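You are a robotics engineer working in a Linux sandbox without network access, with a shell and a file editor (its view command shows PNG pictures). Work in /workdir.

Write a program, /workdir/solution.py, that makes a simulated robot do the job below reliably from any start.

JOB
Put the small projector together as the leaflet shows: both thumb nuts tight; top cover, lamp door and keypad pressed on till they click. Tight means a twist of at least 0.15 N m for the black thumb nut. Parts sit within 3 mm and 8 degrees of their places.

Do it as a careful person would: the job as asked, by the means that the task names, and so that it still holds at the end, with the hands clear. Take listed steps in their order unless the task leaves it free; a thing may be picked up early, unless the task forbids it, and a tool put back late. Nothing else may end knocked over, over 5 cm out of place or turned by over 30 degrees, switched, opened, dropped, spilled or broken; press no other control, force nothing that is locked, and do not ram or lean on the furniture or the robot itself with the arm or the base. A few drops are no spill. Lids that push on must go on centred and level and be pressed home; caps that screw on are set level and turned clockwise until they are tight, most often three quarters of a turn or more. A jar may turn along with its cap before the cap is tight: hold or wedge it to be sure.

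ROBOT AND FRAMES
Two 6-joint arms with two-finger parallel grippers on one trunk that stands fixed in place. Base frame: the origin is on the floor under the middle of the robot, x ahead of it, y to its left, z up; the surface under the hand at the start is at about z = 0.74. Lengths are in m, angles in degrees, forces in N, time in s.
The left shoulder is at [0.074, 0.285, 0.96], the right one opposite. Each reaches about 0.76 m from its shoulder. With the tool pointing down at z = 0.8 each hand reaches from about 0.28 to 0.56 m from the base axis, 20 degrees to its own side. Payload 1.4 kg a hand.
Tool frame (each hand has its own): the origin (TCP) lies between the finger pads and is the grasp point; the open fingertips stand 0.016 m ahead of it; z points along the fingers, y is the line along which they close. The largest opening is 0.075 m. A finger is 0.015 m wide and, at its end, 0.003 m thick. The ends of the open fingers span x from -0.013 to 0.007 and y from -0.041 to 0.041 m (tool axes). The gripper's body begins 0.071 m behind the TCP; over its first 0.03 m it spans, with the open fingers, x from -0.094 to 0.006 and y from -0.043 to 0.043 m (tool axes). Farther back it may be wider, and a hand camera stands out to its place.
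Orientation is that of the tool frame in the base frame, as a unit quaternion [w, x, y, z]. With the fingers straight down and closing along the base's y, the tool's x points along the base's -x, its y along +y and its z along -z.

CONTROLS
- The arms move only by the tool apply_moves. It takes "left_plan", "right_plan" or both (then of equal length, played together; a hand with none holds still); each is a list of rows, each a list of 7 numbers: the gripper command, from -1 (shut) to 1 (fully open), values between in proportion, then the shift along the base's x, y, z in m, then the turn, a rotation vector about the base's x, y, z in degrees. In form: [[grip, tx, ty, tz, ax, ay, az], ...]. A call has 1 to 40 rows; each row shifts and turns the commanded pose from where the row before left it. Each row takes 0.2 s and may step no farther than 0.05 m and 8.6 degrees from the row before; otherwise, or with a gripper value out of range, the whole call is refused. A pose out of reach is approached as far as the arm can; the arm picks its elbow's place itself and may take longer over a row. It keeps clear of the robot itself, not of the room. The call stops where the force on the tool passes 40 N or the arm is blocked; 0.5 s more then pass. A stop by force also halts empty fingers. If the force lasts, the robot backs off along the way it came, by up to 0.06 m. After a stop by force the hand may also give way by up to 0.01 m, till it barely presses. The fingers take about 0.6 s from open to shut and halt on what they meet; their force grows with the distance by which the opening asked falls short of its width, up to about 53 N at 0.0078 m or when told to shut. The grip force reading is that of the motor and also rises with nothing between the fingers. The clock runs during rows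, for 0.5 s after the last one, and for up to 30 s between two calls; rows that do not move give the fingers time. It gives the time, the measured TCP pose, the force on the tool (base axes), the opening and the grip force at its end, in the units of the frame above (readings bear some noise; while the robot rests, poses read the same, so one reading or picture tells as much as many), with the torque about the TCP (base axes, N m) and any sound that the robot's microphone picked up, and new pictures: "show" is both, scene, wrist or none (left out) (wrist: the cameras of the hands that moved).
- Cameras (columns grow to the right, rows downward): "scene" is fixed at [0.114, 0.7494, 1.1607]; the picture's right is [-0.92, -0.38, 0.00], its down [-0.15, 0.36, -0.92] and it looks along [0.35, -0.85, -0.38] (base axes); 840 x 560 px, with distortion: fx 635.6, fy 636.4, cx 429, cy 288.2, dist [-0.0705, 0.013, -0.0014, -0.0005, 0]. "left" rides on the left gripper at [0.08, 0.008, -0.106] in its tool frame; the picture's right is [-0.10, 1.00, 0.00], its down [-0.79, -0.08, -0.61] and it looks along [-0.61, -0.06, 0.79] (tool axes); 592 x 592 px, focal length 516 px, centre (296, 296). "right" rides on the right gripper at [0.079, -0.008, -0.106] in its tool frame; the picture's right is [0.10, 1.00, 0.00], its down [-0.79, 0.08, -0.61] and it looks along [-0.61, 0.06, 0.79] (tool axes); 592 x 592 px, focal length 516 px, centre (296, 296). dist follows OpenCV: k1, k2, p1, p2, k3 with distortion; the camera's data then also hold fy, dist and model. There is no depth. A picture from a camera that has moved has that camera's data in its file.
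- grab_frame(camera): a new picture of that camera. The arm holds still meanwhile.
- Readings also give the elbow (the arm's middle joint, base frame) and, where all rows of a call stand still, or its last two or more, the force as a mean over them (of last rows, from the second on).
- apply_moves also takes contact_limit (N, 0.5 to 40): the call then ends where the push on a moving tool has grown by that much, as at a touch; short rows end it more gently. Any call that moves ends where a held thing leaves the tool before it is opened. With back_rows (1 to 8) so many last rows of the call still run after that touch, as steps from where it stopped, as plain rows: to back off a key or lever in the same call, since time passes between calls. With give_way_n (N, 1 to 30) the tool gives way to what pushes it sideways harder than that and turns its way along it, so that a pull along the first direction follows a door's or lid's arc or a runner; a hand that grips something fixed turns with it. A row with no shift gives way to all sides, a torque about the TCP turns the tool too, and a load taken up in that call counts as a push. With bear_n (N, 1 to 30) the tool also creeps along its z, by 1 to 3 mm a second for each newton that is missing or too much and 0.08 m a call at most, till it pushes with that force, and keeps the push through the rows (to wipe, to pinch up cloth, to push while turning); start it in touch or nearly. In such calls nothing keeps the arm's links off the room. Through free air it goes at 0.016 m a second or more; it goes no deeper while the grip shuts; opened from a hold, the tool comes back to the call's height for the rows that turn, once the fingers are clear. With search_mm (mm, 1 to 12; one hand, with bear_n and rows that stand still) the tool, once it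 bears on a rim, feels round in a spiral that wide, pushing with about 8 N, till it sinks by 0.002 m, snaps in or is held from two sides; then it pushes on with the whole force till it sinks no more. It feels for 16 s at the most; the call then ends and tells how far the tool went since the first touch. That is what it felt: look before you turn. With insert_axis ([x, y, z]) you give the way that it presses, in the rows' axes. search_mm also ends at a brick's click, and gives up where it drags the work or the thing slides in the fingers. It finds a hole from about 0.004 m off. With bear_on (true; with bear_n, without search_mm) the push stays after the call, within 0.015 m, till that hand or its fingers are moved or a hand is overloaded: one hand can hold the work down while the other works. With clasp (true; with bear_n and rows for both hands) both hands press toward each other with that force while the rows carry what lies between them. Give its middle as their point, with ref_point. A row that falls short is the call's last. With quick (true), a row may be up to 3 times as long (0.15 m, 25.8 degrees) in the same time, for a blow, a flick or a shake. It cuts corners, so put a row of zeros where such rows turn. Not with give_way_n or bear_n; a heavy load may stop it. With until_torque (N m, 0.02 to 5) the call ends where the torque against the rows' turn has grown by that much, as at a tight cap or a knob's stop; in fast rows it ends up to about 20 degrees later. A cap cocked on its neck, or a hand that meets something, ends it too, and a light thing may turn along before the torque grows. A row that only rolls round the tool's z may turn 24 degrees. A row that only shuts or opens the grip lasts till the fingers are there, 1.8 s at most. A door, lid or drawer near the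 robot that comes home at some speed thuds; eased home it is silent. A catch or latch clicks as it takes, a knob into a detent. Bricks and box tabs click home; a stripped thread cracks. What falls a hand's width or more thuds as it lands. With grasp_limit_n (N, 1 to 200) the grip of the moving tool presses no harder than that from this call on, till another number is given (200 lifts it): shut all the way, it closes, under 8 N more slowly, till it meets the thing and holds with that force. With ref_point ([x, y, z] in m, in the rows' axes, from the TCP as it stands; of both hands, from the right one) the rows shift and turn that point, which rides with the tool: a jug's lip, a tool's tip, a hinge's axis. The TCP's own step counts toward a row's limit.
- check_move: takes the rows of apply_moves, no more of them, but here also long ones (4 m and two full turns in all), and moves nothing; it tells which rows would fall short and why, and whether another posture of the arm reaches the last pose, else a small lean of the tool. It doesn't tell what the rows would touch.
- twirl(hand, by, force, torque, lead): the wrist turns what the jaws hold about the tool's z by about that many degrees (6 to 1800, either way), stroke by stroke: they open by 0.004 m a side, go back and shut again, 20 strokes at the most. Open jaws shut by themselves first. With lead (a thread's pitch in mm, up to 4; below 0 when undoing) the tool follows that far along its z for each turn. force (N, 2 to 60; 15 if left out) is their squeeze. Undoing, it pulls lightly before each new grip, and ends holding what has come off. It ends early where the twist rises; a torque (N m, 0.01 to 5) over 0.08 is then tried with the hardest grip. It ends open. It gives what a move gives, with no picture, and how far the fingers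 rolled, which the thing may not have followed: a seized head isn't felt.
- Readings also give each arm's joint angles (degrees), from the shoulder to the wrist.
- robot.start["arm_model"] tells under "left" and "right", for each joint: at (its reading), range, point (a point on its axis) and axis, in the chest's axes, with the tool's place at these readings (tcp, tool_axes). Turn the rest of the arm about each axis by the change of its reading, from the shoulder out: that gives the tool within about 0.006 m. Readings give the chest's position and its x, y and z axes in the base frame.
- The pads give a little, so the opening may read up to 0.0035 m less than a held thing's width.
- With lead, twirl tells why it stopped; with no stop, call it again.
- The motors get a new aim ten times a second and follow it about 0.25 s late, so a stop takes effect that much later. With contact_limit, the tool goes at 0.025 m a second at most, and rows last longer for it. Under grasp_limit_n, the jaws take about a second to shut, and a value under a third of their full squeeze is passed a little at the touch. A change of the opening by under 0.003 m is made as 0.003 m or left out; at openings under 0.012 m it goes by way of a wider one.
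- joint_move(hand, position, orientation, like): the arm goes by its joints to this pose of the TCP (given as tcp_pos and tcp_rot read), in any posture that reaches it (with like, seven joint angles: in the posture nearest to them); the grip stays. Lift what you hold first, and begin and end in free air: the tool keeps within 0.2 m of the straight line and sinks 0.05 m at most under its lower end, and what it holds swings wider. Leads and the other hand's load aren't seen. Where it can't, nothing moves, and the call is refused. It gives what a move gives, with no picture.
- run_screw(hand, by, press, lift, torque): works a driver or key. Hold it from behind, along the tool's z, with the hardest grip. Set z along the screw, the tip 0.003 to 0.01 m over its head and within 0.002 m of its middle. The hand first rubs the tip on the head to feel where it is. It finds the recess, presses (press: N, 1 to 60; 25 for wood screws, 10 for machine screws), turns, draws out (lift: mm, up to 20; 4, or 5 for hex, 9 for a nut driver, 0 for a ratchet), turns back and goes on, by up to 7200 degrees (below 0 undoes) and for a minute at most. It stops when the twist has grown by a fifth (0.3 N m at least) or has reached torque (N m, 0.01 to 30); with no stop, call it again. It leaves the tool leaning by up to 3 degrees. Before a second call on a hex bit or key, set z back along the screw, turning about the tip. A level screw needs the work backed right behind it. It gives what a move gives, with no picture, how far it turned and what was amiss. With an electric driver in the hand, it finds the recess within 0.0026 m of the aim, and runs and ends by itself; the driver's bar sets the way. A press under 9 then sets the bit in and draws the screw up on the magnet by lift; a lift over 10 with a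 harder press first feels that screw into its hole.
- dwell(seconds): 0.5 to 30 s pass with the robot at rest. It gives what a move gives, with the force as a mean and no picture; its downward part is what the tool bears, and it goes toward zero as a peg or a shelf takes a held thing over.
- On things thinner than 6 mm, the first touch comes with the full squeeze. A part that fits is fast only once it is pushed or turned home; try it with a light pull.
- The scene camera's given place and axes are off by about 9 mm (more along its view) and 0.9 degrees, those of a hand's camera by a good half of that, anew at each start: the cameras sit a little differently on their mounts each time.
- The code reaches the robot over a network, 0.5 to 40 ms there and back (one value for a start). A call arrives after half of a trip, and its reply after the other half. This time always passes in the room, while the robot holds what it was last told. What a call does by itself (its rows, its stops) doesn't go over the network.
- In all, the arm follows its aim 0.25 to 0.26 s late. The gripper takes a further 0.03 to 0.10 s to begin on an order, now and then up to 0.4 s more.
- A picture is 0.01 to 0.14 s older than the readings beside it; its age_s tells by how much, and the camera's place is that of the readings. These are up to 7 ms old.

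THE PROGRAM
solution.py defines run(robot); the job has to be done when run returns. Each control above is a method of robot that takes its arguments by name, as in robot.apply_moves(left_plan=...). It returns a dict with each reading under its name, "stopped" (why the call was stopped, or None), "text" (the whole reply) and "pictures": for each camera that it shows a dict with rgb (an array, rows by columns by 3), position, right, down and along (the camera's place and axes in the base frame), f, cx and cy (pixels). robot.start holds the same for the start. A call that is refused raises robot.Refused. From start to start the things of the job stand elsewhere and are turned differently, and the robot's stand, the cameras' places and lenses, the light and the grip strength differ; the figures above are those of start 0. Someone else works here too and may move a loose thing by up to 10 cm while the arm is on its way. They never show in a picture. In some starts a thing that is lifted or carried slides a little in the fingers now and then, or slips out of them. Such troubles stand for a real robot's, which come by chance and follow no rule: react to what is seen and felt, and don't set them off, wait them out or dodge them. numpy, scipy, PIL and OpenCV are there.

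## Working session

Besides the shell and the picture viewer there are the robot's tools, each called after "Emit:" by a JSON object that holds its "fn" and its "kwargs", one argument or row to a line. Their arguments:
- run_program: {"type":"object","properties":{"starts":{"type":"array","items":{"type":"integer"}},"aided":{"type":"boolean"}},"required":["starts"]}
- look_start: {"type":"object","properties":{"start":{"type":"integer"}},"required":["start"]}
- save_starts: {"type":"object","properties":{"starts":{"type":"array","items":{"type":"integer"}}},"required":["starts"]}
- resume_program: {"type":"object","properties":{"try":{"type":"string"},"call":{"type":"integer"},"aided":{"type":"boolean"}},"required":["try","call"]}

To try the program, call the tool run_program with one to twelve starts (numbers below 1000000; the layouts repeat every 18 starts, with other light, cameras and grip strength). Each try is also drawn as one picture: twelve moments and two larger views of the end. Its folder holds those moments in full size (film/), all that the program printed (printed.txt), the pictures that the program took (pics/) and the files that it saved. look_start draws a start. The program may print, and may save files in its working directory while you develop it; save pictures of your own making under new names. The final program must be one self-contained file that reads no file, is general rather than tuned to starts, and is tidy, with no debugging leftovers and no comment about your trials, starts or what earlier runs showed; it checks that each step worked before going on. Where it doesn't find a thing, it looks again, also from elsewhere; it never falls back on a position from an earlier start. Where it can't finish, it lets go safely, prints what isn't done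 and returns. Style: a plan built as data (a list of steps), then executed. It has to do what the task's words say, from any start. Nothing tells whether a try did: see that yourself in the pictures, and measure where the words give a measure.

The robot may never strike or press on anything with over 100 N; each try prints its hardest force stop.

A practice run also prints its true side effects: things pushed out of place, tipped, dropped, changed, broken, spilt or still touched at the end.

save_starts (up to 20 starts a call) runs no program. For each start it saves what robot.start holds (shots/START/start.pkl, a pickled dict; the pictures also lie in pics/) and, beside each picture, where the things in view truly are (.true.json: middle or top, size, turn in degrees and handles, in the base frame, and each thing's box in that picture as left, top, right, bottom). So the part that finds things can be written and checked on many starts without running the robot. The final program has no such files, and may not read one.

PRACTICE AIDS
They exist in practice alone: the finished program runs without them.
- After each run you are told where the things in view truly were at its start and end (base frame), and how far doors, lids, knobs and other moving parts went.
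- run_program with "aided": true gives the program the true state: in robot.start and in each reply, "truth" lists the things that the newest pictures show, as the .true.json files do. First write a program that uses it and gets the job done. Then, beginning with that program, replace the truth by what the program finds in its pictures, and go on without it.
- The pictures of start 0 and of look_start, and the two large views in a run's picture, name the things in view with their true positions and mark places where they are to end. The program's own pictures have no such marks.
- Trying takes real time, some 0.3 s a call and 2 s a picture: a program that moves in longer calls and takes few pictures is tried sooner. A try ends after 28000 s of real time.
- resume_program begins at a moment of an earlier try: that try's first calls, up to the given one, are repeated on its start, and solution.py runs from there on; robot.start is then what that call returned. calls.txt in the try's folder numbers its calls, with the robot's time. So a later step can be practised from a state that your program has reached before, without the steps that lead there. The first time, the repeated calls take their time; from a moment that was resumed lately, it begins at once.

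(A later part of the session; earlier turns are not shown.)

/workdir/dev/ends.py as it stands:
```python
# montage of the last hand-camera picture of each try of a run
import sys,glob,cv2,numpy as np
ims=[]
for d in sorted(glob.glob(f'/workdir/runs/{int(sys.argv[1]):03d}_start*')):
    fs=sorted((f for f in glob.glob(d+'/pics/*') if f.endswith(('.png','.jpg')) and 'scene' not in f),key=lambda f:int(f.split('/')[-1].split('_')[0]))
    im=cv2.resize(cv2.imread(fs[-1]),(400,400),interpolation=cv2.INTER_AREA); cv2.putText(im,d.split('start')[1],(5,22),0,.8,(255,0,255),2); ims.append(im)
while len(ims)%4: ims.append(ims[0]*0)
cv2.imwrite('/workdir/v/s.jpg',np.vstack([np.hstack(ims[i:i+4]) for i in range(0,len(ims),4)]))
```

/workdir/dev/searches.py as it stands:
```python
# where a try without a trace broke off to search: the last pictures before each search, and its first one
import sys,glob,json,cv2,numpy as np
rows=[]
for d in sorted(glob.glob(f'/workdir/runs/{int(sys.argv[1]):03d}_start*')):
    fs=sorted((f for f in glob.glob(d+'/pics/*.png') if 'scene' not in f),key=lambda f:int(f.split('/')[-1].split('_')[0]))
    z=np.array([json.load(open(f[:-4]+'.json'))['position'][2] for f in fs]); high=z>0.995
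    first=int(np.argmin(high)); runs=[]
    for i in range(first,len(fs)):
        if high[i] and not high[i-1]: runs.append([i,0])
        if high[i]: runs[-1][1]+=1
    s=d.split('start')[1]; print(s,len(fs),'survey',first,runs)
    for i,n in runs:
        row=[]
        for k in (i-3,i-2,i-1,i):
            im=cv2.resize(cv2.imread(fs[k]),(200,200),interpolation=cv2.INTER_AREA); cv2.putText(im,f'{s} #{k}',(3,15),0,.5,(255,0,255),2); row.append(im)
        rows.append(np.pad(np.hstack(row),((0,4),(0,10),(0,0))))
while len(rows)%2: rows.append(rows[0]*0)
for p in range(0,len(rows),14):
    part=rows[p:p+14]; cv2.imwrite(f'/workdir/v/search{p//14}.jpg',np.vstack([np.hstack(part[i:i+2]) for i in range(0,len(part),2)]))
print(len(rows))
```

View /workdir/runs/044_start512/film.png

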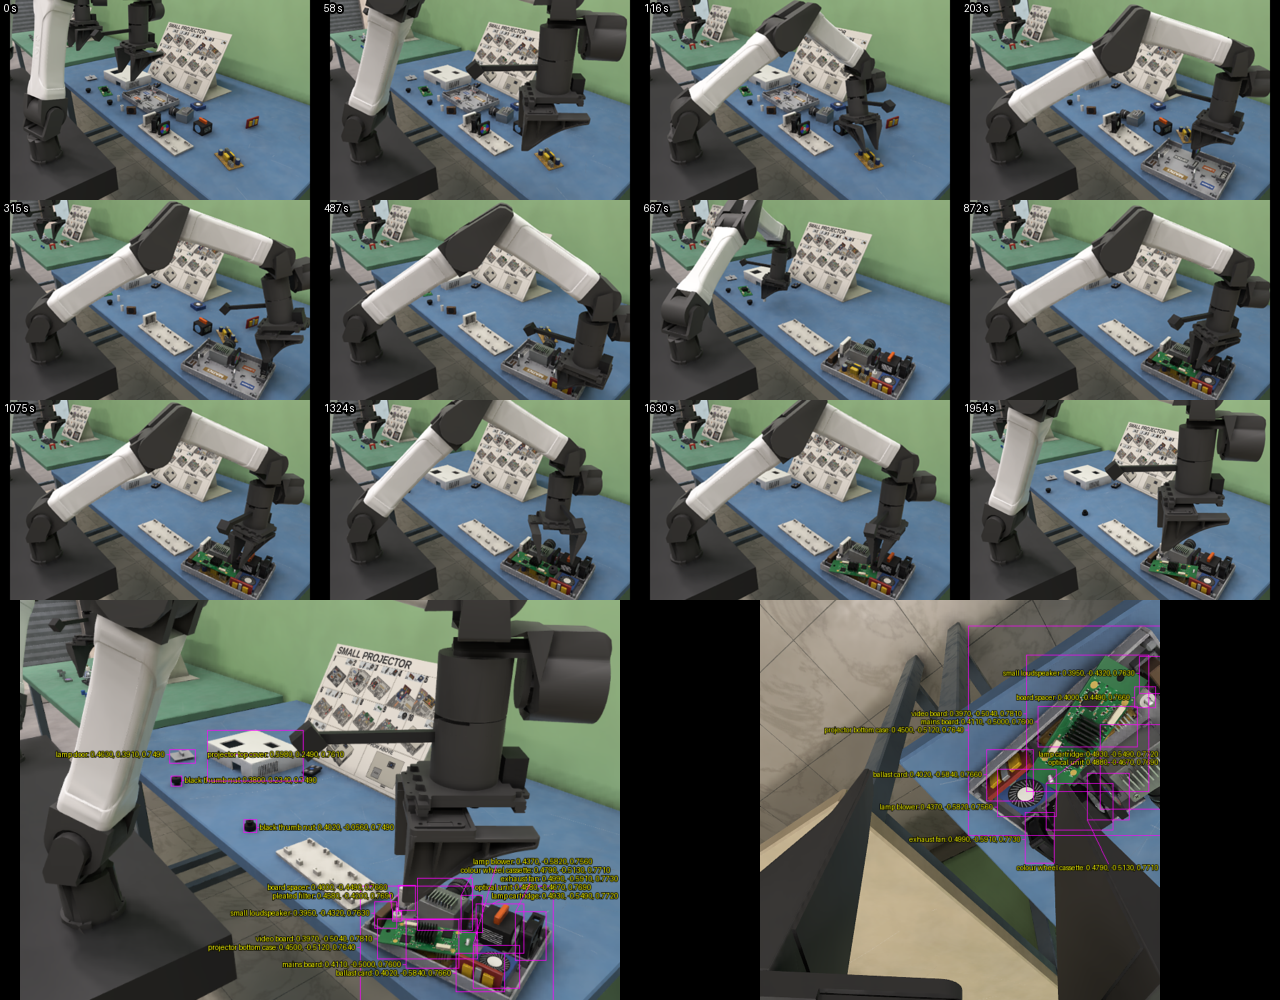

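```bash
cd /workdir; ls runs/044_start512/pics/*.png | xargs -n1 basename | sort -n | tr '\n' ' '; echo; wc -l runs/044_start512/calls.txt; head -5 runs/044_start512/calls.txt; wc -l src/*.py; cat src/j_job.py
```

```text
000_left.png 000_right.png 000_scene.png 007_left.png 008_right.png 013_right.png 017_right.png 021_right.png 025_right.png 029_right.png 035_left.png 039_left.png 044_left.png 047_left.png 051_left.png 055_left.png 059_left.png 065_right.png 069_right.png 073_right.png 083_right.png 088_right.png 096_right.png 099_right.png 103_right.png 106_right.png 112_right.png 121_right.png 125_right.png 133_right.png 137_right.png 143_right.png 148_right.png 151_right.png 162_right.png 165_right.png 167_right.png 174_right.png 177_right.png 185_right.png 189_right.png 194_right.png 206_right.png 209_right.png 215_right.png 219_right.png 226_right.png 230_right.png 236_right.png 239_right.png 244_right.png 248_right.png 250_right.png 260_right.png 263_right.png 271_right.png 274_right.png 278_right.png 291_right.png 294_right.png 300_right.png 304_right.png 311_right.png 315_right.png 321_right.png 325_right.png 329_right.png 341_right.png 345_right.png 351_right.png 355_right.png 362_right.png 366_right.png 372_right.png 375_right.png 378_right.png 389_right.png 392_right.png 397_right.png 400_right.png 404_right.png 417_right.png 420_right.png 430_right.png 433_right.png 436_right.png 449_right.png 452_right.png 458_right.png 461_right.png 464_right.png 477_right.png 481_right.png 489_right.png 492_right.png 496_right.png 508_right.png 511_right.png 518_right.png 522_right.png 530_right.png 533_right.png 540_right.png 545_right.png 549_right.png 557_right.png 560_right.png 563_right.png 575_right.png 581_left.png 587_left.png 591_left.png 599_left.png 605_right.png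 612_right.png 616_right.png 619_right.png 630_right.png 633_right.png 641_right.png 646_right.png 649_right.png 656_right.png 659_right.png 663_right.png 667_right.png 672_right.png 674_right.png 687_right.png 699_right.png 701_right.png 713_right.png 725_right.png 727_right.png 739_right.png 750_right.png 755_right.png 759_right.png 762_right.png 769_right.png 772_right.png 775_right.png 780_right.png 793_right.png 796_right.png 803_right.png 807_right.png 811_right.png 816_right.png 823_right.png 825_right.png 836_right.png 849_right.png 851_right.png 864_right.png 876_right.png 878_right.png 898_right.png 900_right.png 904_right.png 907_right.png 913_right.png 915_right.png 919_right.png 923_right.png 927_right.png 936_right.png 939_right.png 943_right.png 951_right.png 954_right.png 957_right.png 962_right.png 969_right.png 971_right.png 984_right.png 997_right.png 999_right.png 1012_right.png 1030_right.png 1032_right.png 1036_right.png 1039_right.png 1043_right.png 1049_right.png 1052_right.png 1060_right.png 1063_right.png 1065_right.png 1072_right.png 1076_right.png 1080_right.png 1085_right.png 1091_right.png 1094_right.png 1106_right.png 1118_right.png 1120_right.png 1131_right.png 1142_right.png 1144_right.png 1160_right.png 1163_right.png 1172_right.png 1175_right.png 1178_right.png 1182_right.png 1189_right.png 1191_right.png 1203_right.png 1215_right.png 1217_right.png 1221_right.png 1224_right.png 1227_right.png 1237_right.png 1249_right.png 1256_right.png 1259_right.png 1262_right.png 1266_right.png 1273_right.png 1275_right.png 1289_right.png 1295_right.png 1299_right.png 1307_right.png 1309_right.png 1312_right.png 1314_right.png 1318_right.png 1321_right.png 1324_right.png 1333_right.png 1336_right.png 1340_right.png 1345_right.png 1349_right.png 1351_right.png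 1364_right.png 1376_right.png 1378_right.png 1390_right.png 1405_right.png 1408_right.png 1417_right.png 1420_right.png 1425_right.png 1430_right.png 1437_right.png 1439_right.png 1452_right.png 1464_right.png 1466_right.png 1479_right.png 1490_right.png 1492_right.png 1508_right.png 1511_right.png 1520_right.png 1524_right.png 1531_right.png 1533_right.png 
1469 runs/044_start512/calls.txt
1 3.5 s apply_moves
2 4.2 s apply_moves
3 4.9 s apply_moves
4 8.0 s apply_moves
5 8.7 s apply_moves
   156 src/a_geom.py
   105 src/b_solids.py
   186 src/c_parts.py
   262 src/d_fit.py
   194 src/e_find.py
   335 src/e_map.py
   161 src/f_room.py
   281 src/g_arm.py
   485 src/h_plan.py
   252 src/i_scout.py
   460 src/j_job.py
    68 src/k_run.py
  2945 total


# ---------------------------------------------------------------- the job

SQUEEZE = {"case": 50, "cover": 50, "keypad": 45, "door": 45}
ON_BENCH = np.array([1, 1, 0.2, 0.2, 0.2, 1])
TAKEN = np.array([1.2, 0.5, 1.2, 0.6, 0.8, 0.6])
LET_GO = np.array([1.2, 1.2, 2, 2, 2, 1.5])
IDLE, STIFF, TIGHT, PITCH = 0.08, 0.1, 0.18, 0.0008
OFFSETS = [rz(137.5 * k)[:, 0] * 0.00055 * max(0, k - 1) ** 0.5 for k in range(22)]
PEEKS = [(0.05, 0, 0), (0.075, 0, 0), (0.1, 0, 0), (0.13, 0, 0), (0.16, 0, 0), (0.1, 0, 0.04)]
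CLICKING = ("cover", "keypad", "door")
SEATED = np.array([0.3, 0.3, 0.3, 0.3, 0.3, 0.6])


class Job(Scout):
    """What the robot can do with the things on its bench."""

    def __init__(self, robot):
        super().__init__(robot)
        self.shunned, self.case_goal = [], None

    # ---- handling

    def pick(self, arm, thing, grip, start):
        """Takes a thing, whose pose the grip sees as start, and lifts it; a grip that fails is shunned from then on."""
        self.use(arm)
        self.world.put_turned(thing, min(copies(thing.sort, thing.T), key=lambda T: gap_between(T, start)[1]))
        way = grip.approach
        goal = lambda: thing.T @ way.G
        self.shunned.append(goal())
        arm.grip = FULL_OPENING
        arm.travel(arm.above(goal(), FULL_OPENING, 0.016))
        self.world.loosen(thing, ON_BENCH * (1, 1, 0, 0, 0, 1))
        if not self.see(arm, thing):
            thing.doubted_up = start[2, :3] * thing.fallen
            raise Lost(thing)
        if not way.clearance(arm.relief(thing), thing.T) or not np.isfinite(strain(arm, goal())):
            raise Trouble(f"no room to grip the {thing.kind.title}")
        arm.grip = way.roomiest(arm.relief(), thing.T)
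        reach = carry(thing.T, thing.shape.corners)[:, 2].max() - carry(goal(), FINGERTIP)[2]
        arm.settle(raised(goal(), min(reach, 0.016) + 0.008), 1.0, 4)
        arm.descend(goal())
        miss = arm.miss(goal())[:3]
        if miss[2] < -2.2 and length(miss) > 4 and len(self.shunned) < 5:
            raise Trouble(f"the fingers do not get down round the {thing.kind.title}")
        arm.set_grip(0.0, grasp_limit_n=SQUEEZE.get(thing.sort, 30))
        width, leeway = arm.opening + 0.0008, min(0.004, grip.width * 0.6)
        if not grip.width - leeway < width < way.width + leeway:
            raise Lost(thing)
        self.shunned.pop()
        hold = grip if way is grip else Grip(blend(grip.G, way.G, np.clip((width - grip.width) / (way.width - grip.width), 0, 1)), width)
        moved = inv(arm.T) @ goal()
        between = pose((moved[0, 3], 0, moved[2, 3]), ry(turn_of(moved)[1]))
        self.world.put(thing, arm.T @ between @ inv(hold.G), TAKEN * (1 if way is grip else (3, 3, 3, 8, 2, 8)), arm.eye)
        arm.held, arm.hold, arm.origin = thing, hold, thing.T
        thing.fitted, thing.doubted_up = False, np.zeros(3)
        arm.go(arm.above(arm.T, spare=0.012), pace=0.4)

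    def check_hold(self, arm):
        if arm.opening < 0.0012:
            raise Lost(arm.held)

    def holding(self, thing):
        return next((arm for arm in self.arms.values() if arm.held is thing), None)

    def let_go(self, arm, T, spreads, host=None):
        """Opens as far as there is room, rises, and looks at the thing, which is taken to be at T."""
        thing, grip = arm.held, Grip(inv(arm.held.local), arm.opening + 0.0005)
        arm.set_grip(grip.roomiest(Relief(arm.surroundings() + [(thing.shape, T)]), T))
        self.world.put(thing, T, spreads, host)
        arm.held = None
        self.withdraw(arm)
        return self.see(arm, thing)

    def withdraw(self, arm):
        """Straight up out of the work, and only then wide open; what hangs on the backs of the fingers is set back."""
        low, narrow = arm.T, arm.opening
        for _ in range(3):
            arm.go(arm.above(low, FULL_OPENING, 0.012), pace=0.4)
            arm.set_grip(FULL_OPENING)
            if arm.opening > FULL_OPENING - 0.005:
                return
            arm.go(low, pace=0.2)
            narrow = max(0.0, min(narrow, arm.opening) - 0.0032)
            arm.set_grip(narrow)
        raise Trouble("the fingers do not come free")

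    def set_down(self, arm, T):
        """Sets the held thing on the bench; one that is set on an edge tips over, and has to be looked for."""
        thing = arm.held
        goal = lambda height: raised(T, height) @ inv(thing.local)
        arm.travel(arm.above(goal(0), spare=0.02))
        self.check_hold(arm)
        self.see(arm)
        arm.settle(goal(0.012), 3.0, 3)
        arm.descend(goal(-0.0005), 0.1)
        if gap_between(T, at_rest(thing.sort, T))[1] > 10:
            arm.set_grip(FULL_OPENING)
            raise Lost(thing)
        if arm.miss(goal(0))[2] < -6 - 400 * arm.droop and self.free_spot(arm, (thing.shape, T)) is not None:
            self.bench.block(self.bench.covered([(thing.shape, T)]))
            raise Trouble(f"the {thing.kind.title} does not come down to the bench")
        thing.hops += 1
        if not self.let_go(arm, at_rest(thing.sort, thing.T), ON_BENCH * (2, 2, 1, 1, 1, 2)):
            raise Lost(thing)

    def free_spot(self, arm, *taken):
        """A free spot nearby for what an arm holds, as it can rest or else as it hangs in the upright hand; or None."""
        thing = arm.held
        room = self.bench.room(scene_of(self.world.known(thing)) + list(taken))
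        grip, relief = Grip(inv(thing.local), arm.opening), arm.relief()
        for rest in (stance_of(thing.sort, thing.T), poised(thing.sort, DOWN @ thing.local[:3, :3])):
            spots, margins = spots_for(thing.sort, room, self.bench, rest)
            costs = bench_cost(arm, spots @ grip.G) + 5 * np.linalg.norm(spots[..., :3, 3] - arm.T[:3, 3], axis=-1)
            costs += np.where(margins > 0.008, 0.05 / np.maximum(margins, 0.008), np.inf)
            index, _ = cheapest(costs, lambda *index: SQUEEZE_COST[grip.clearance(relief, raised(spots[index], 0.006))], 3000)
            if index:
                return spots[index]
        return None

    def put_away(self, arm):
        """Sets what an arm holds on a free spot or, if there is none, back where it was taken from."""
        self.use(arm)
        T = self.free_spot(arm)
        self.set_down(arm, arm.origin if T is None else T)

    def rake(self, thing, arm, G, shift):
        """Draws a thing to a better place, with the shut fingertips hooked over it."""
        self.use(arm)
        arm.grip = FULL_OPENING
        arm.travel(arm.above(thing.T @ G, FULL_OPENING))
        if not self.see(arm, thing):
            raise Lost(thing)
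        T, arm.grip = thing.T @ G, 0.0
        arm.settle(raised(T, 0.01), 2.0, 2)
        self.world.loosen(thing, ON_BENCH * (3, 3, 0, 0, 0, 8))
        arm.move([arm.aim_for(shifted(T, shift * share), push) for share, push in ((0, 0), (0, 4), (1, 4), (1, 0))], pace=0.08)
        thing.local = shifted(thing.T, (arm.T - T)[:3, 3] * (1, 1, 0))
        self.withdraw(arm)
        if not self.see(arm, thing):
            raise Lost(thing)

    def make_way(self, thing, alone):
        """Frees a thing that no grip reaches: draws it out or, unless that alone may be moved, takes its neighbour away."""
        thing.hops += 0.5
        way, neighbour = best_rake(self, thing), neighbour_of(self, thing)
        if way:
            self.rake(thing, *way)
        elif neighbour and not alone:
            self.set_aside(neighbour, self.world["case"].T)
        else:
            raise Trouble(f"no grip reaches the {thing.kind.title}")

    def lower(self, arm, at):
        """Lets the held part down till it bears lightly on whatever is under it."""
        seat = SEATS[arm.held.name]
        arm.move([arm.aim_for(at(seat.entry - 0.002)), arm.aim_for(at(max(seat.depth, seat.entry - 0.005)), 3)], pace=0.08)

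    def lift_off(self, arm, at, look=True):
        arm.go(raised(arm.T, 0.006 + max(0.0, (at(SEATS[arm.held.name].entry) - arm.T)[2, 3])), pace=0.1)
        self.check_hold(arm)
        if look:
            self.see(arm)

    def feel_rim(self, arm, goal, S):
        """Sets the held part on the rim beside its place; returns the height that the arm reads there."""
        thing, seat = arm.held, SEATS[arm.held.name]
        beside = lambda height: goal(height) @ flat(0, 0.0045, 0)
        arm.settle(beside(seat.entry + 0.005), 1.0, 2)
        self.lower(arm, beside)
        level = arm.read[2, 3]
        self.world.touches(thing, self.world[seat.host], raised(S, seat.entry - 0.0007), 4.5)
        self.lift_off(arm, goal)
        return level

    def feel_in(self, arm, goal, rim):
        """Lowers the held part onto the rim that guides it, which is felt or only seen; tells whether it went past."""
        self.lower(arm, goal)
        sunk = (goal(SEATS[arm.held.name].entry) - arm.T)[2, 3] > 0.0032 if rim is None else rim - arm.read[2, 3] > 0.0016
        return sunk and length((goal(0) - arm.T)[:2, 3]) < 0.0045

    def seek(self, arm, goal, S):
        """Tries spot after spot round its place till the held part sinks in; returns the way down there.

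        A part that goes in nowhere is set down, so that it is gripped anew."""
        thing, world = arm.held, self.world
        seat, host = SEATS[thing.name], world[SEATS[thing.name].host]
        rim = self.feel_rim(arm, goal, S) if seat.shallow else None
        arm.heard = ""
        for k, offset in enumerate(OFFSETS):
            aside = lambda height: shifted(goal(height), offset)
            arm.settle(aside(seat.entry + 0.003), *((0.6, 2) if k else (0.4, 5)))
            if self.feel_in(arm, aside, rim):
                return aside
            if thing.sort == "cover":
                world.loosen(host, NUDGED)
                return aside
            if k % 6 == 0:
                world.flex(arm.eye, 1.5)
                world.loosen(world["case"], ON_BENCH * (1, 1, 0, 0, 0, 0.5))
                self.see(arm, thing, host)
                world.touches(thing, host, raised(S, seat.entry), 2.5)
            self.lift_off(arm, goal, k % 3 == 0)
        self.put_away(arm)
        raise Trouble(f"the {thing.kind.title} does not go in")

    def peeks(self, arm, T):
        """Poses beside T from which the camera sees edges of the case that run both ways, past the held cover."""
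        view, case, cover = copy.copy(self.view), self.world["case"], arm.held
        block, parts = Shape([box(105, 75, (0, COVER_HEIGHT), WHITE)]), scene_of(t for t in self.world.known() if t.parent is case)

        def worth(P):
            view.camera, view.fingers = P @ inv(arm.eye.fingers), [(view.mask, P)]
            seen = Outline(view, case.shape, case.T, parts + [(block, P @ cover.local)]).by_direction().min()
            return min(seen, 25) - 90 * gap_between(P, T)[0] - 30 * any(gap_between(P, Q)[0] < 0.02 for Q in self.shunned)

        beside = [arm.above(shifted(T, rz(angle) @ shift)) for angle in range(0, 360, 30) for shift in PEEKS]
        room = self.bench.room()
        beside = [P for P in beside if strain(arm, P) < 4 and room[self.bench.cells((P @ cover.local)[:3, 3])] > 0.04]
        return sorted([T] + beside, key=worth, reverse=True)[:3]

    def line_up(self, arm, S):
        """Brings the held part over its place; returns the tool's pose as a function of the part's height."""
        thing = arm.held
        seat = SEATS[thing.name]
        host, case = self.world[seat.host], self.world["case"]
        goal = lambda height: raised(host.T @ S, height) @ inv(thing.local)
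        over = lambda: arm.above(goal(seat.entry), spare=0.014)
        for T in self.peeks(arm, over()) if thing.sort == "cover" else [over()]:
            arm.travel(T)
            self.check_hold(arm)
            self.world.loosen(case, ON_BENCH * (0.5, 0.5, 0, 0, 0, 0.3))
            if self.see(arm, host):
                break
            self.shunned.append(T)
        else:
            raise Lost(case)
        if thing.sort == "cover":
            arm.travel(over())
            arm.settle(over(), 1.5, 3)
            self.see(arm)
        arm.settle(goal(seat.entry + 0.006), 0.9, 3)
        self.see(arm)
        return goal

    def insert(self, arm, S):
        """Puts the held part into its place, which is S on its host, and lets go."""
        thing, world = arm.held, self.world
        seat = SEATS[thing.name]
        host, goal = world[seat.host], self.line_up(arm, S)
        aside = self.seek(arm, goal, S)
        if not seat.shallow and thing.sort != "cover":
            arm.move([arm.aim_for(aside(seat.depth), 3)], pace=0.1)
        if thing.sort == "nut":
            G = inv(thing.local)
            at = lambda angle: raised(host.T @ S @ flat(0, 0, 0, -angle), seat.depth) @ G
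            S = S @ flat(0, 0, 0, -self.stroke(arm, at, swing_of(arm, at(0))[1], [IDLE])[0])
            goal = lambda height: raised(host.T @ S, height) @ G
        arm.go(goal(max(seat.depth, (arm.T - goal(0))[2, 3])))
        world.loosen(world["case"], ON_BENCH * (1, 1, 0, 0, 0, 0.5))
        if not self.let_go(arm, host.T @ raised(S, seat.depth * seat.shallow), LET_GO * (1 + (thing.sort == "cover")), host):
            raise Lost(thing)
        thing.fast = thing.sort in CLICKING and arm.clicked
        self.check_seat(thing)

    def stroke(self, arm, at, span, idle, stiff=0):
        """Turns a nut clockwise till it gets stiff, bearing down so that the case stays put.

        One that has been stiff is gripped harder and felt in short steps, as the fingers may ride over its knurl.
        Tells how far it went and by how much the twist was above the idle ones, to which it adds."""
        arm.set_grip(0.0, grasp_limit_n=min(46, 26 + 4 * max(1, stiff)))
        effort = 0.0
        for first, last in itertools.pairwise(np.linspace(0, min(span, 50), 5) if stiff else np.linspace(0, span, int(span / 75) + 2)):
            if abs(arm.opening - 0.0215) > 0.003:
                raise Trouble("the fingers lost the thumb nut")
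            stopped = arm.play([arm.aim_for(at(angle), 6) for angle in np.linspace(first, last, int((last - first) / 13) + 2)[1:]], pace=2)
            effort = max(effort, (STIFF + TIGHT) / 2 if stopped else arm.torque - np.median(idle))
            if stopped or effort > (TIGHT if stiff else STIFF):
                break
            idle += [arm.torque] * (not stiff)
        return wrap(yaw_of(at(0) @ inv(arm.T)) - 120) + 120, effort

    def check_seat(self, thing):
        """Notes and tells whether a part is seen in its place; one that is yet to be pressed home need only be near it."""
        world, seat = self.world, SEATS[thing.name]
        host, middle = world[seat.host], flat(*thing.kind.middle)
        local, leeway = inv(host.T) @ thing.T, 2 if thing.sort == "cover" else 1.5 if thing.sort in CLICKING else 1
        S = min(copies(thing.sort, seat.S), key=lambda S: gap_between(local, S)[1])
        rest = raised(S, np.clip((local - S)[2, 3], 0, seat.depth * seat.shallow))
        off = twist(local @ middle, rest @ middle)
        thing.fitted = thing.fast or (length(off[:2]) < 2 * leeway and -5 < off[2] < 0.5 + 2 * leeway ** 2 and length(off[3:5]) < 3 + leeway
                                      and (abs(off[5]) < 4 or thing.kind.symmetry == ROUND))
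        if thing.fitted and thing.sort not in CLICKING:
            world.put(thing, host.T @ rest, SEATED, host)
            world["case"].facing = 2.0
            world["case"].shape = Shape(case_solids(min(12, sum(t.fitted for t in world.known()))))
        elif thing.fitted and thing.parent is None:
            world.put(thing, thing.T, LET_GO, host)
        return thing.fitted

    def recover(self, lost=None):
        """After trouble: rises with what is held, or lets go of what is not, so that the work can go on."""
        arm = self.working
        if arm is not None and arm.held is not None and (arm.opening < 0.0012 or arm.grip > 0):
            lost, arm.held = arm.held, None
            lost.fallen = True
        if lost is not None:
            lost.forget()
        if arm is None:
            return
        if arm.held is not None:
            arm.draw_back()
            return
        if arm.grip == 0:
            arm.set_grip(max(0.0125, arm.opening + 2 * TIGHT_ROOM))
        self.withdraw(arm)

    # ---- the steps of the plan

    def hop(self, thing, goals, final, reserved=()):
        """Takes a thing up and sets it on a free spot, or holds it for a goal; returns the arm and that goal."""
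        for arm in self.arms.values():
            if arm.held not in (None, thing):
                self.put_away(arm)
        self.find(thing)
        arm = self.holding(thing)
        if arm is None:
            route = Route(self, thing, goals(), final, reserved)
            arm, grip, start, cost = route.first_grip(self.shunned)
            if arm is None or cost > 22 and thing.parent is None and thing.sort not in LARGE and thing.hops < 2:
                self.make_way(thing, bool(reserved or arm))
                return None, None
            T = route.destination(arm, grip)[0]
            if thing.sort in LARGE and T is not None and T[2, 3] < BENCH + 0.001:
                self.check_spot(thing, T)
            self.pick(arm, thing, grip, start)
        self.use(arm)
        self.check_hold(arm)
        self.see(arm)
        distance, angle = gap_between(arm.hold.G, inv(thing.local))
        grip = arm.hold if distance < 0.003 + 0.004 * (thing.sort in LARGE) and angle < 5 else Grip(inv(thing.local), arm.hold.width)
        T, is_goal, _ = Route(self, thing, goals(), final, reserved).destination(arm, grip)
        if T is None:
            self.put_away(arm)
        elif not is_goal:
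            self.set_down(arm, T)
        return arm, T if is_goal else None

    def set_aside(self, thing, T):
        """Moves a part to a free spot from which it can later go into the case, which by then stands at T."""
        self.hop(thing, lambda: copies(thing.sort, T @ SEATS[thing.name].in_case),
                 lambda arm, tools: seat_cost(arm, thing.sort, tools), seated_scene(T, thing.name))

    def place_case(self):
        """One move toward a place of the case where the hands can work in it; tells whether it is there."""
        case = self.world["case"]
        self.find(case)
        if self.case_goal is None:
            self.case_goal = best_case_place(self)
        T = self.case_goal
        stays = np.all(np.less(gap_between(T, case.T), (0.005, 3)))
        for thing in self.world.known(case):
            if thing.name in SEATS and thing.sort != "cover" and (
                    self.holding(thing) or not stays and in_the_way(thing, T, 0.015) or hemmed_in(self, thing, T)):
                self.set_aside(thing, T)
                return False
        if stays and not self.holding(case):
            return True
        self.case_goal = None
        arm, goal = self.hop(case, lambda: T[None], bench_cost)
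        if goal is None:
            self.case_goal = T
        else:
            self.set_down(arm, goal)
        return False

    def fit(self, name):
        """One move of a part toward its place; tells whether it is there."""
        thing, seat = self.world[name], SEATS[name]
        host = self.world[seat.host]
        self.find(self.world["case"])
        self.find(thing)
        if thing.parent is None and self.check_seat(thing):
            return True
        arm, goal = self.hop(thing, lambda: copies(thing.sort, host.T @ seat.S),
                             lambda arm, tools: seat_cost(arm, thing.sort, tools))
        if goal is not None:
            self.insert(arm, min(copies(thing.sort, seat.S), key=lambda S: gap_between(host.T @ S, goal)[1]))
        return thing.fitted

    def press(self, name):
        """Presses a part home with the shut fingertips; tells whether it has clicked."""
        thing, seat = self.world[name], SEATS[name]
        if not (thing.fitted and thing.known or self.fit(name)):
            return False
        grips = [upright_grip((0, 0, thing.shape.high[2] * 1000), yaw, tilt, 0, 0) for yaw in YAWS for tilt in (0, 10, 20, 30)]
        _, arm, G = min(((strain(arm, thing.T @ grip.G) + (tilt_of(grip.G) / 15) ** 2 + 0.5 * (arm is not self.working), arm, grip.G)
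                         for arm in self.arms.values() for grip in grips), key=lambda option: option[0])
        self.use(arm)
        arm.travel(arm.above(thing.T @ G, spare=0.03))
        if not self.see(arm, thing):
            raise Lost(thing if self.see(arm, thing.parent) else self.world["case"])
        arm.grip = 0.0
        arm.settle(raised(thing.T @ G, 0.008), 1.5, 2)
        arm.heard = "snap" * thing.fast
        arm.push(thing.T @ G)
        self.withdraw(arm)
        thing.fitted = thing.fast = arm.clicked
        self.world.loosen(self.world["case"], ON_BENCH * (1.5, 1.5, 0, 0, 0, 1))
        if thing.fast:
            self.world.put(thing, thing.parent.T @ seat.S, SEATED, thing.parent)
        else:
            self.world.loosen(thing, LET_GO)
        self.see(arm, thing)
        return thing.fast

    def tighten(self, name):
        """Runs a thumb nut down its stud, stroke by stroke, and tightens it; tells whether it is tight."""
        nut, case, seat = self.world[name], self.world["case"], SEATS[name]
        if not (nut.fitted and case.known or self.fit(name)):
            return False
        G, options = upright_grip(GRIPS["nut"][0][:3], 0, 0, 0, 0).G, []
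        for arm in self.arms.values():
            for S in copies("nut", seat.S)[::2]:
                first, last = swing_of(arm, case.T @ S @ G)
                options.append((last - first + 40 * (arm is self.working), arm, S @ flat(0, 0, 0, -first), last - first))
        _, arm, S, span = max(options, key=lambda option: option[0])
        if span < 30:
            raise Trouble("no hand can turn at the stud")
        at = lambda angle: raised(case.T @ S @ flat(0, 0, 0, -angle), (nut.local - S)[2, 3]) @ G
        self.use(arm)
        arm.grip, idle, stiff = 0.04, [IDLE], 0
        arm.travel(arm.above(at(0)))
        if not self.see(arm, nut):
            raise Lost(nut if self.see(arm, case) else case)
        for _ in range(int(3400 / span) + 10):
            self.world.loosen(case, ON_BENCH * (1.5, 1.5, 0, 0, 0, 1))
            if not self.see(arm, case):
                raise Lost(case)
            arm.settle(at(0), 1.8, 3)
            angle, effort = self.stroke(arm, at, span, idle, stiff)
            stiff = stiff + 1 if effort > STIFF else 0
            nut.fast = stiff > 1 and effort > TIGHT
            nut.local[2, 3] = max(seat.S[2, 3], nut.local[2, 3] - PITCH * angle / 360 - nut.fast)
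            arm.move([arm.aim_for(at(angle)), 0.04])
            if nut.fast:
                self.withdraw(arm)
                return True
            arm.move([arm.aim_for(raised(at(back), 0.003)) for back in np.linspace(angle, 0, int(angle / 22) + 2)], pace=3)
        raise Trouble("the thumb nut does not get tight")

    def stand_clear(self):
        """Sets down whatever is still held and takes both hands away from the work."""
        for arm in self.arms.values():
            if arm.held is not None:
                self.put_away(arm)
        if self.working is not None:
            self.park(self.working)
        return True
```

```bash
cd /workdir; cat > dev/sheet.py <<'E'
import sys, cv2, glob, os, numpy as np
run, lo, hi, out = sys.argv[1], int(sys.argv[2]), int(sys.argv[3]), sys.argv[4]
size = int(sys.argv[5]) if len(sys.argv) > 5 else 380
fs = sorted((int(os.path.basename(f).split('_')[0]), f) for f in glob.glob(f'runs/{run}/pics/*.png'))
fs = [(n, f) for n, f in fs if lo <= n <= hi]
ims = []
for n, f in fs:
    im = cv2.resize(cv2.imread(f), (size, size), interpolation=cv2.INTER_AREA)
    cv2.putText(im, str(n), (4, 20), 0, 0.7, (0, 255, 255), 2)
    ims.append(im)
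c = max(1, 1560 // size)
while len(ims) % c: ims.append(np.zeros_like(ims[0]))
cv2.imwrite(out, np.vstack([np.hstack(ims[i:i + c]) for i in range(0, len(ims), c)]), [1, 88])
E
python dev/sheet.py 044_start512 518 674 v/a.jpg 300; python dev/sheet.py 044_start512 687 907 v/b.jpg 300; cat src/k_run.py; (python dev/searches.py 44; python dev/ends.py 44) 2>&1 | tail -20
```

```text
# ---------------------------------------------------------------- the plan

Step = collections.namedtuple("Step", "words action parts")
ATTEMPTS = 20

PLAN = [
    Step("find all the parts", Job.survey, ()),
    Step("set the bottom case where the hands can work in it", Job.place_case, ()),
    Step("fit the colour wheel", Job.fit, ("wheel",)),
    Step("fit the optical unit", Job.fit, ("optics",)),
    Step("fit the exhaust fan", Job.fit, ("fan",)),
    Step("fit the lamp", Job.fit, ("lamp",)),
    Step("fit the blower", Job.fit, ("blower",)),
    Step("fit the ballast card", Job.fit, ("ballast",)),
    Step("fit the mains board", Job.fit, ("mains",)),
    Step("fit the filter", Job.fit, ("filter",)),
    Step("fit the loudspeaker", Job.fit, ("speaker",)),
    Step("put on the first spacer", Job.fit, ("spacer 1",)),
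    Step("put on the second spacer", Job.fit, ("spacer 2",)),
    Step("put on the video board", Job.fit, ("video",)),
    Step("put on the first thumb nut", Job.fit, ("nut 1",)),
    Step("tighten the first thumb nut", Job.tighten, ("nut 1",)),
    Step("put on the second thumb nut", Job.fit, ("nut 2",)),
    Step("tighten the second thumb nut", Job.tighten, ("nut 2",)),
    Step("put on the top cover", Job.fit, ("cover",)),
    Step("press the top cover home", Job.press, ("cover",)),
    Step("put in the keypad", Job.fit, ("keypad",)),
    Step("press the keypad home", Job.press, ("keypad",)),
    Step("put on the lamp door", Job.fit, ("door",)),
    Step("press the lamp door home", Job.press, ("door",)),
]
LAST_STEP = Step("take the hands clear", Job.stand_clear, ())


def carry_out(job, step):
    """Works at a step till it is seen to be done; returns why it is not, if so.

    A refused call counts as trouble too, and so does a fit or a search that has nothing to go on."""
    job.shunned, why, troubles = [], "it did not come right", (Trouble, job.robot.Refused, ValueError)
    for _ in range(ATTEMPTS):
        try:
            if step.action(job, *step.parts):
                return None
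        except Impossible as error:
            return str(error)
        except troubles as error:
            why = str(error)
            for _ in range(3):
                with contextlib.suppress(*troubles):
                    job.recover(getattr(error, "thing", None))
                    break
    return why


def run(robot):
    job = Job(robot)
    for index, step in enumerate(PLAN):
        why = carry_out(job, step)
        if why:
            print(f"Could not {step.words}: {why}. Neither this nor the {len(PLAN) - index - 1} steps after it are done.")
            break
    else:
        print("The projector is put together.")
    why = carry_out(job, LAST_STEP)
    if why:
        print(f"Could not {LAST_STEP.words}: {why}.")
512 262 survey 18 [[22, 3], [36, 1], [136, 1], [163, 1], [166, 1], [181, 1], [212, 1], [230, 1]]
513 160 survey 23 [[126, 1]]
514 162 survey 20 []
515 183 survey 16 [[24, 2], [147, 2]]
516 171 survey 18 [[26, 2], [145, 2]]
517 196 survey 16 [[28, 2], [68, 1], [160, 2]]
16
```

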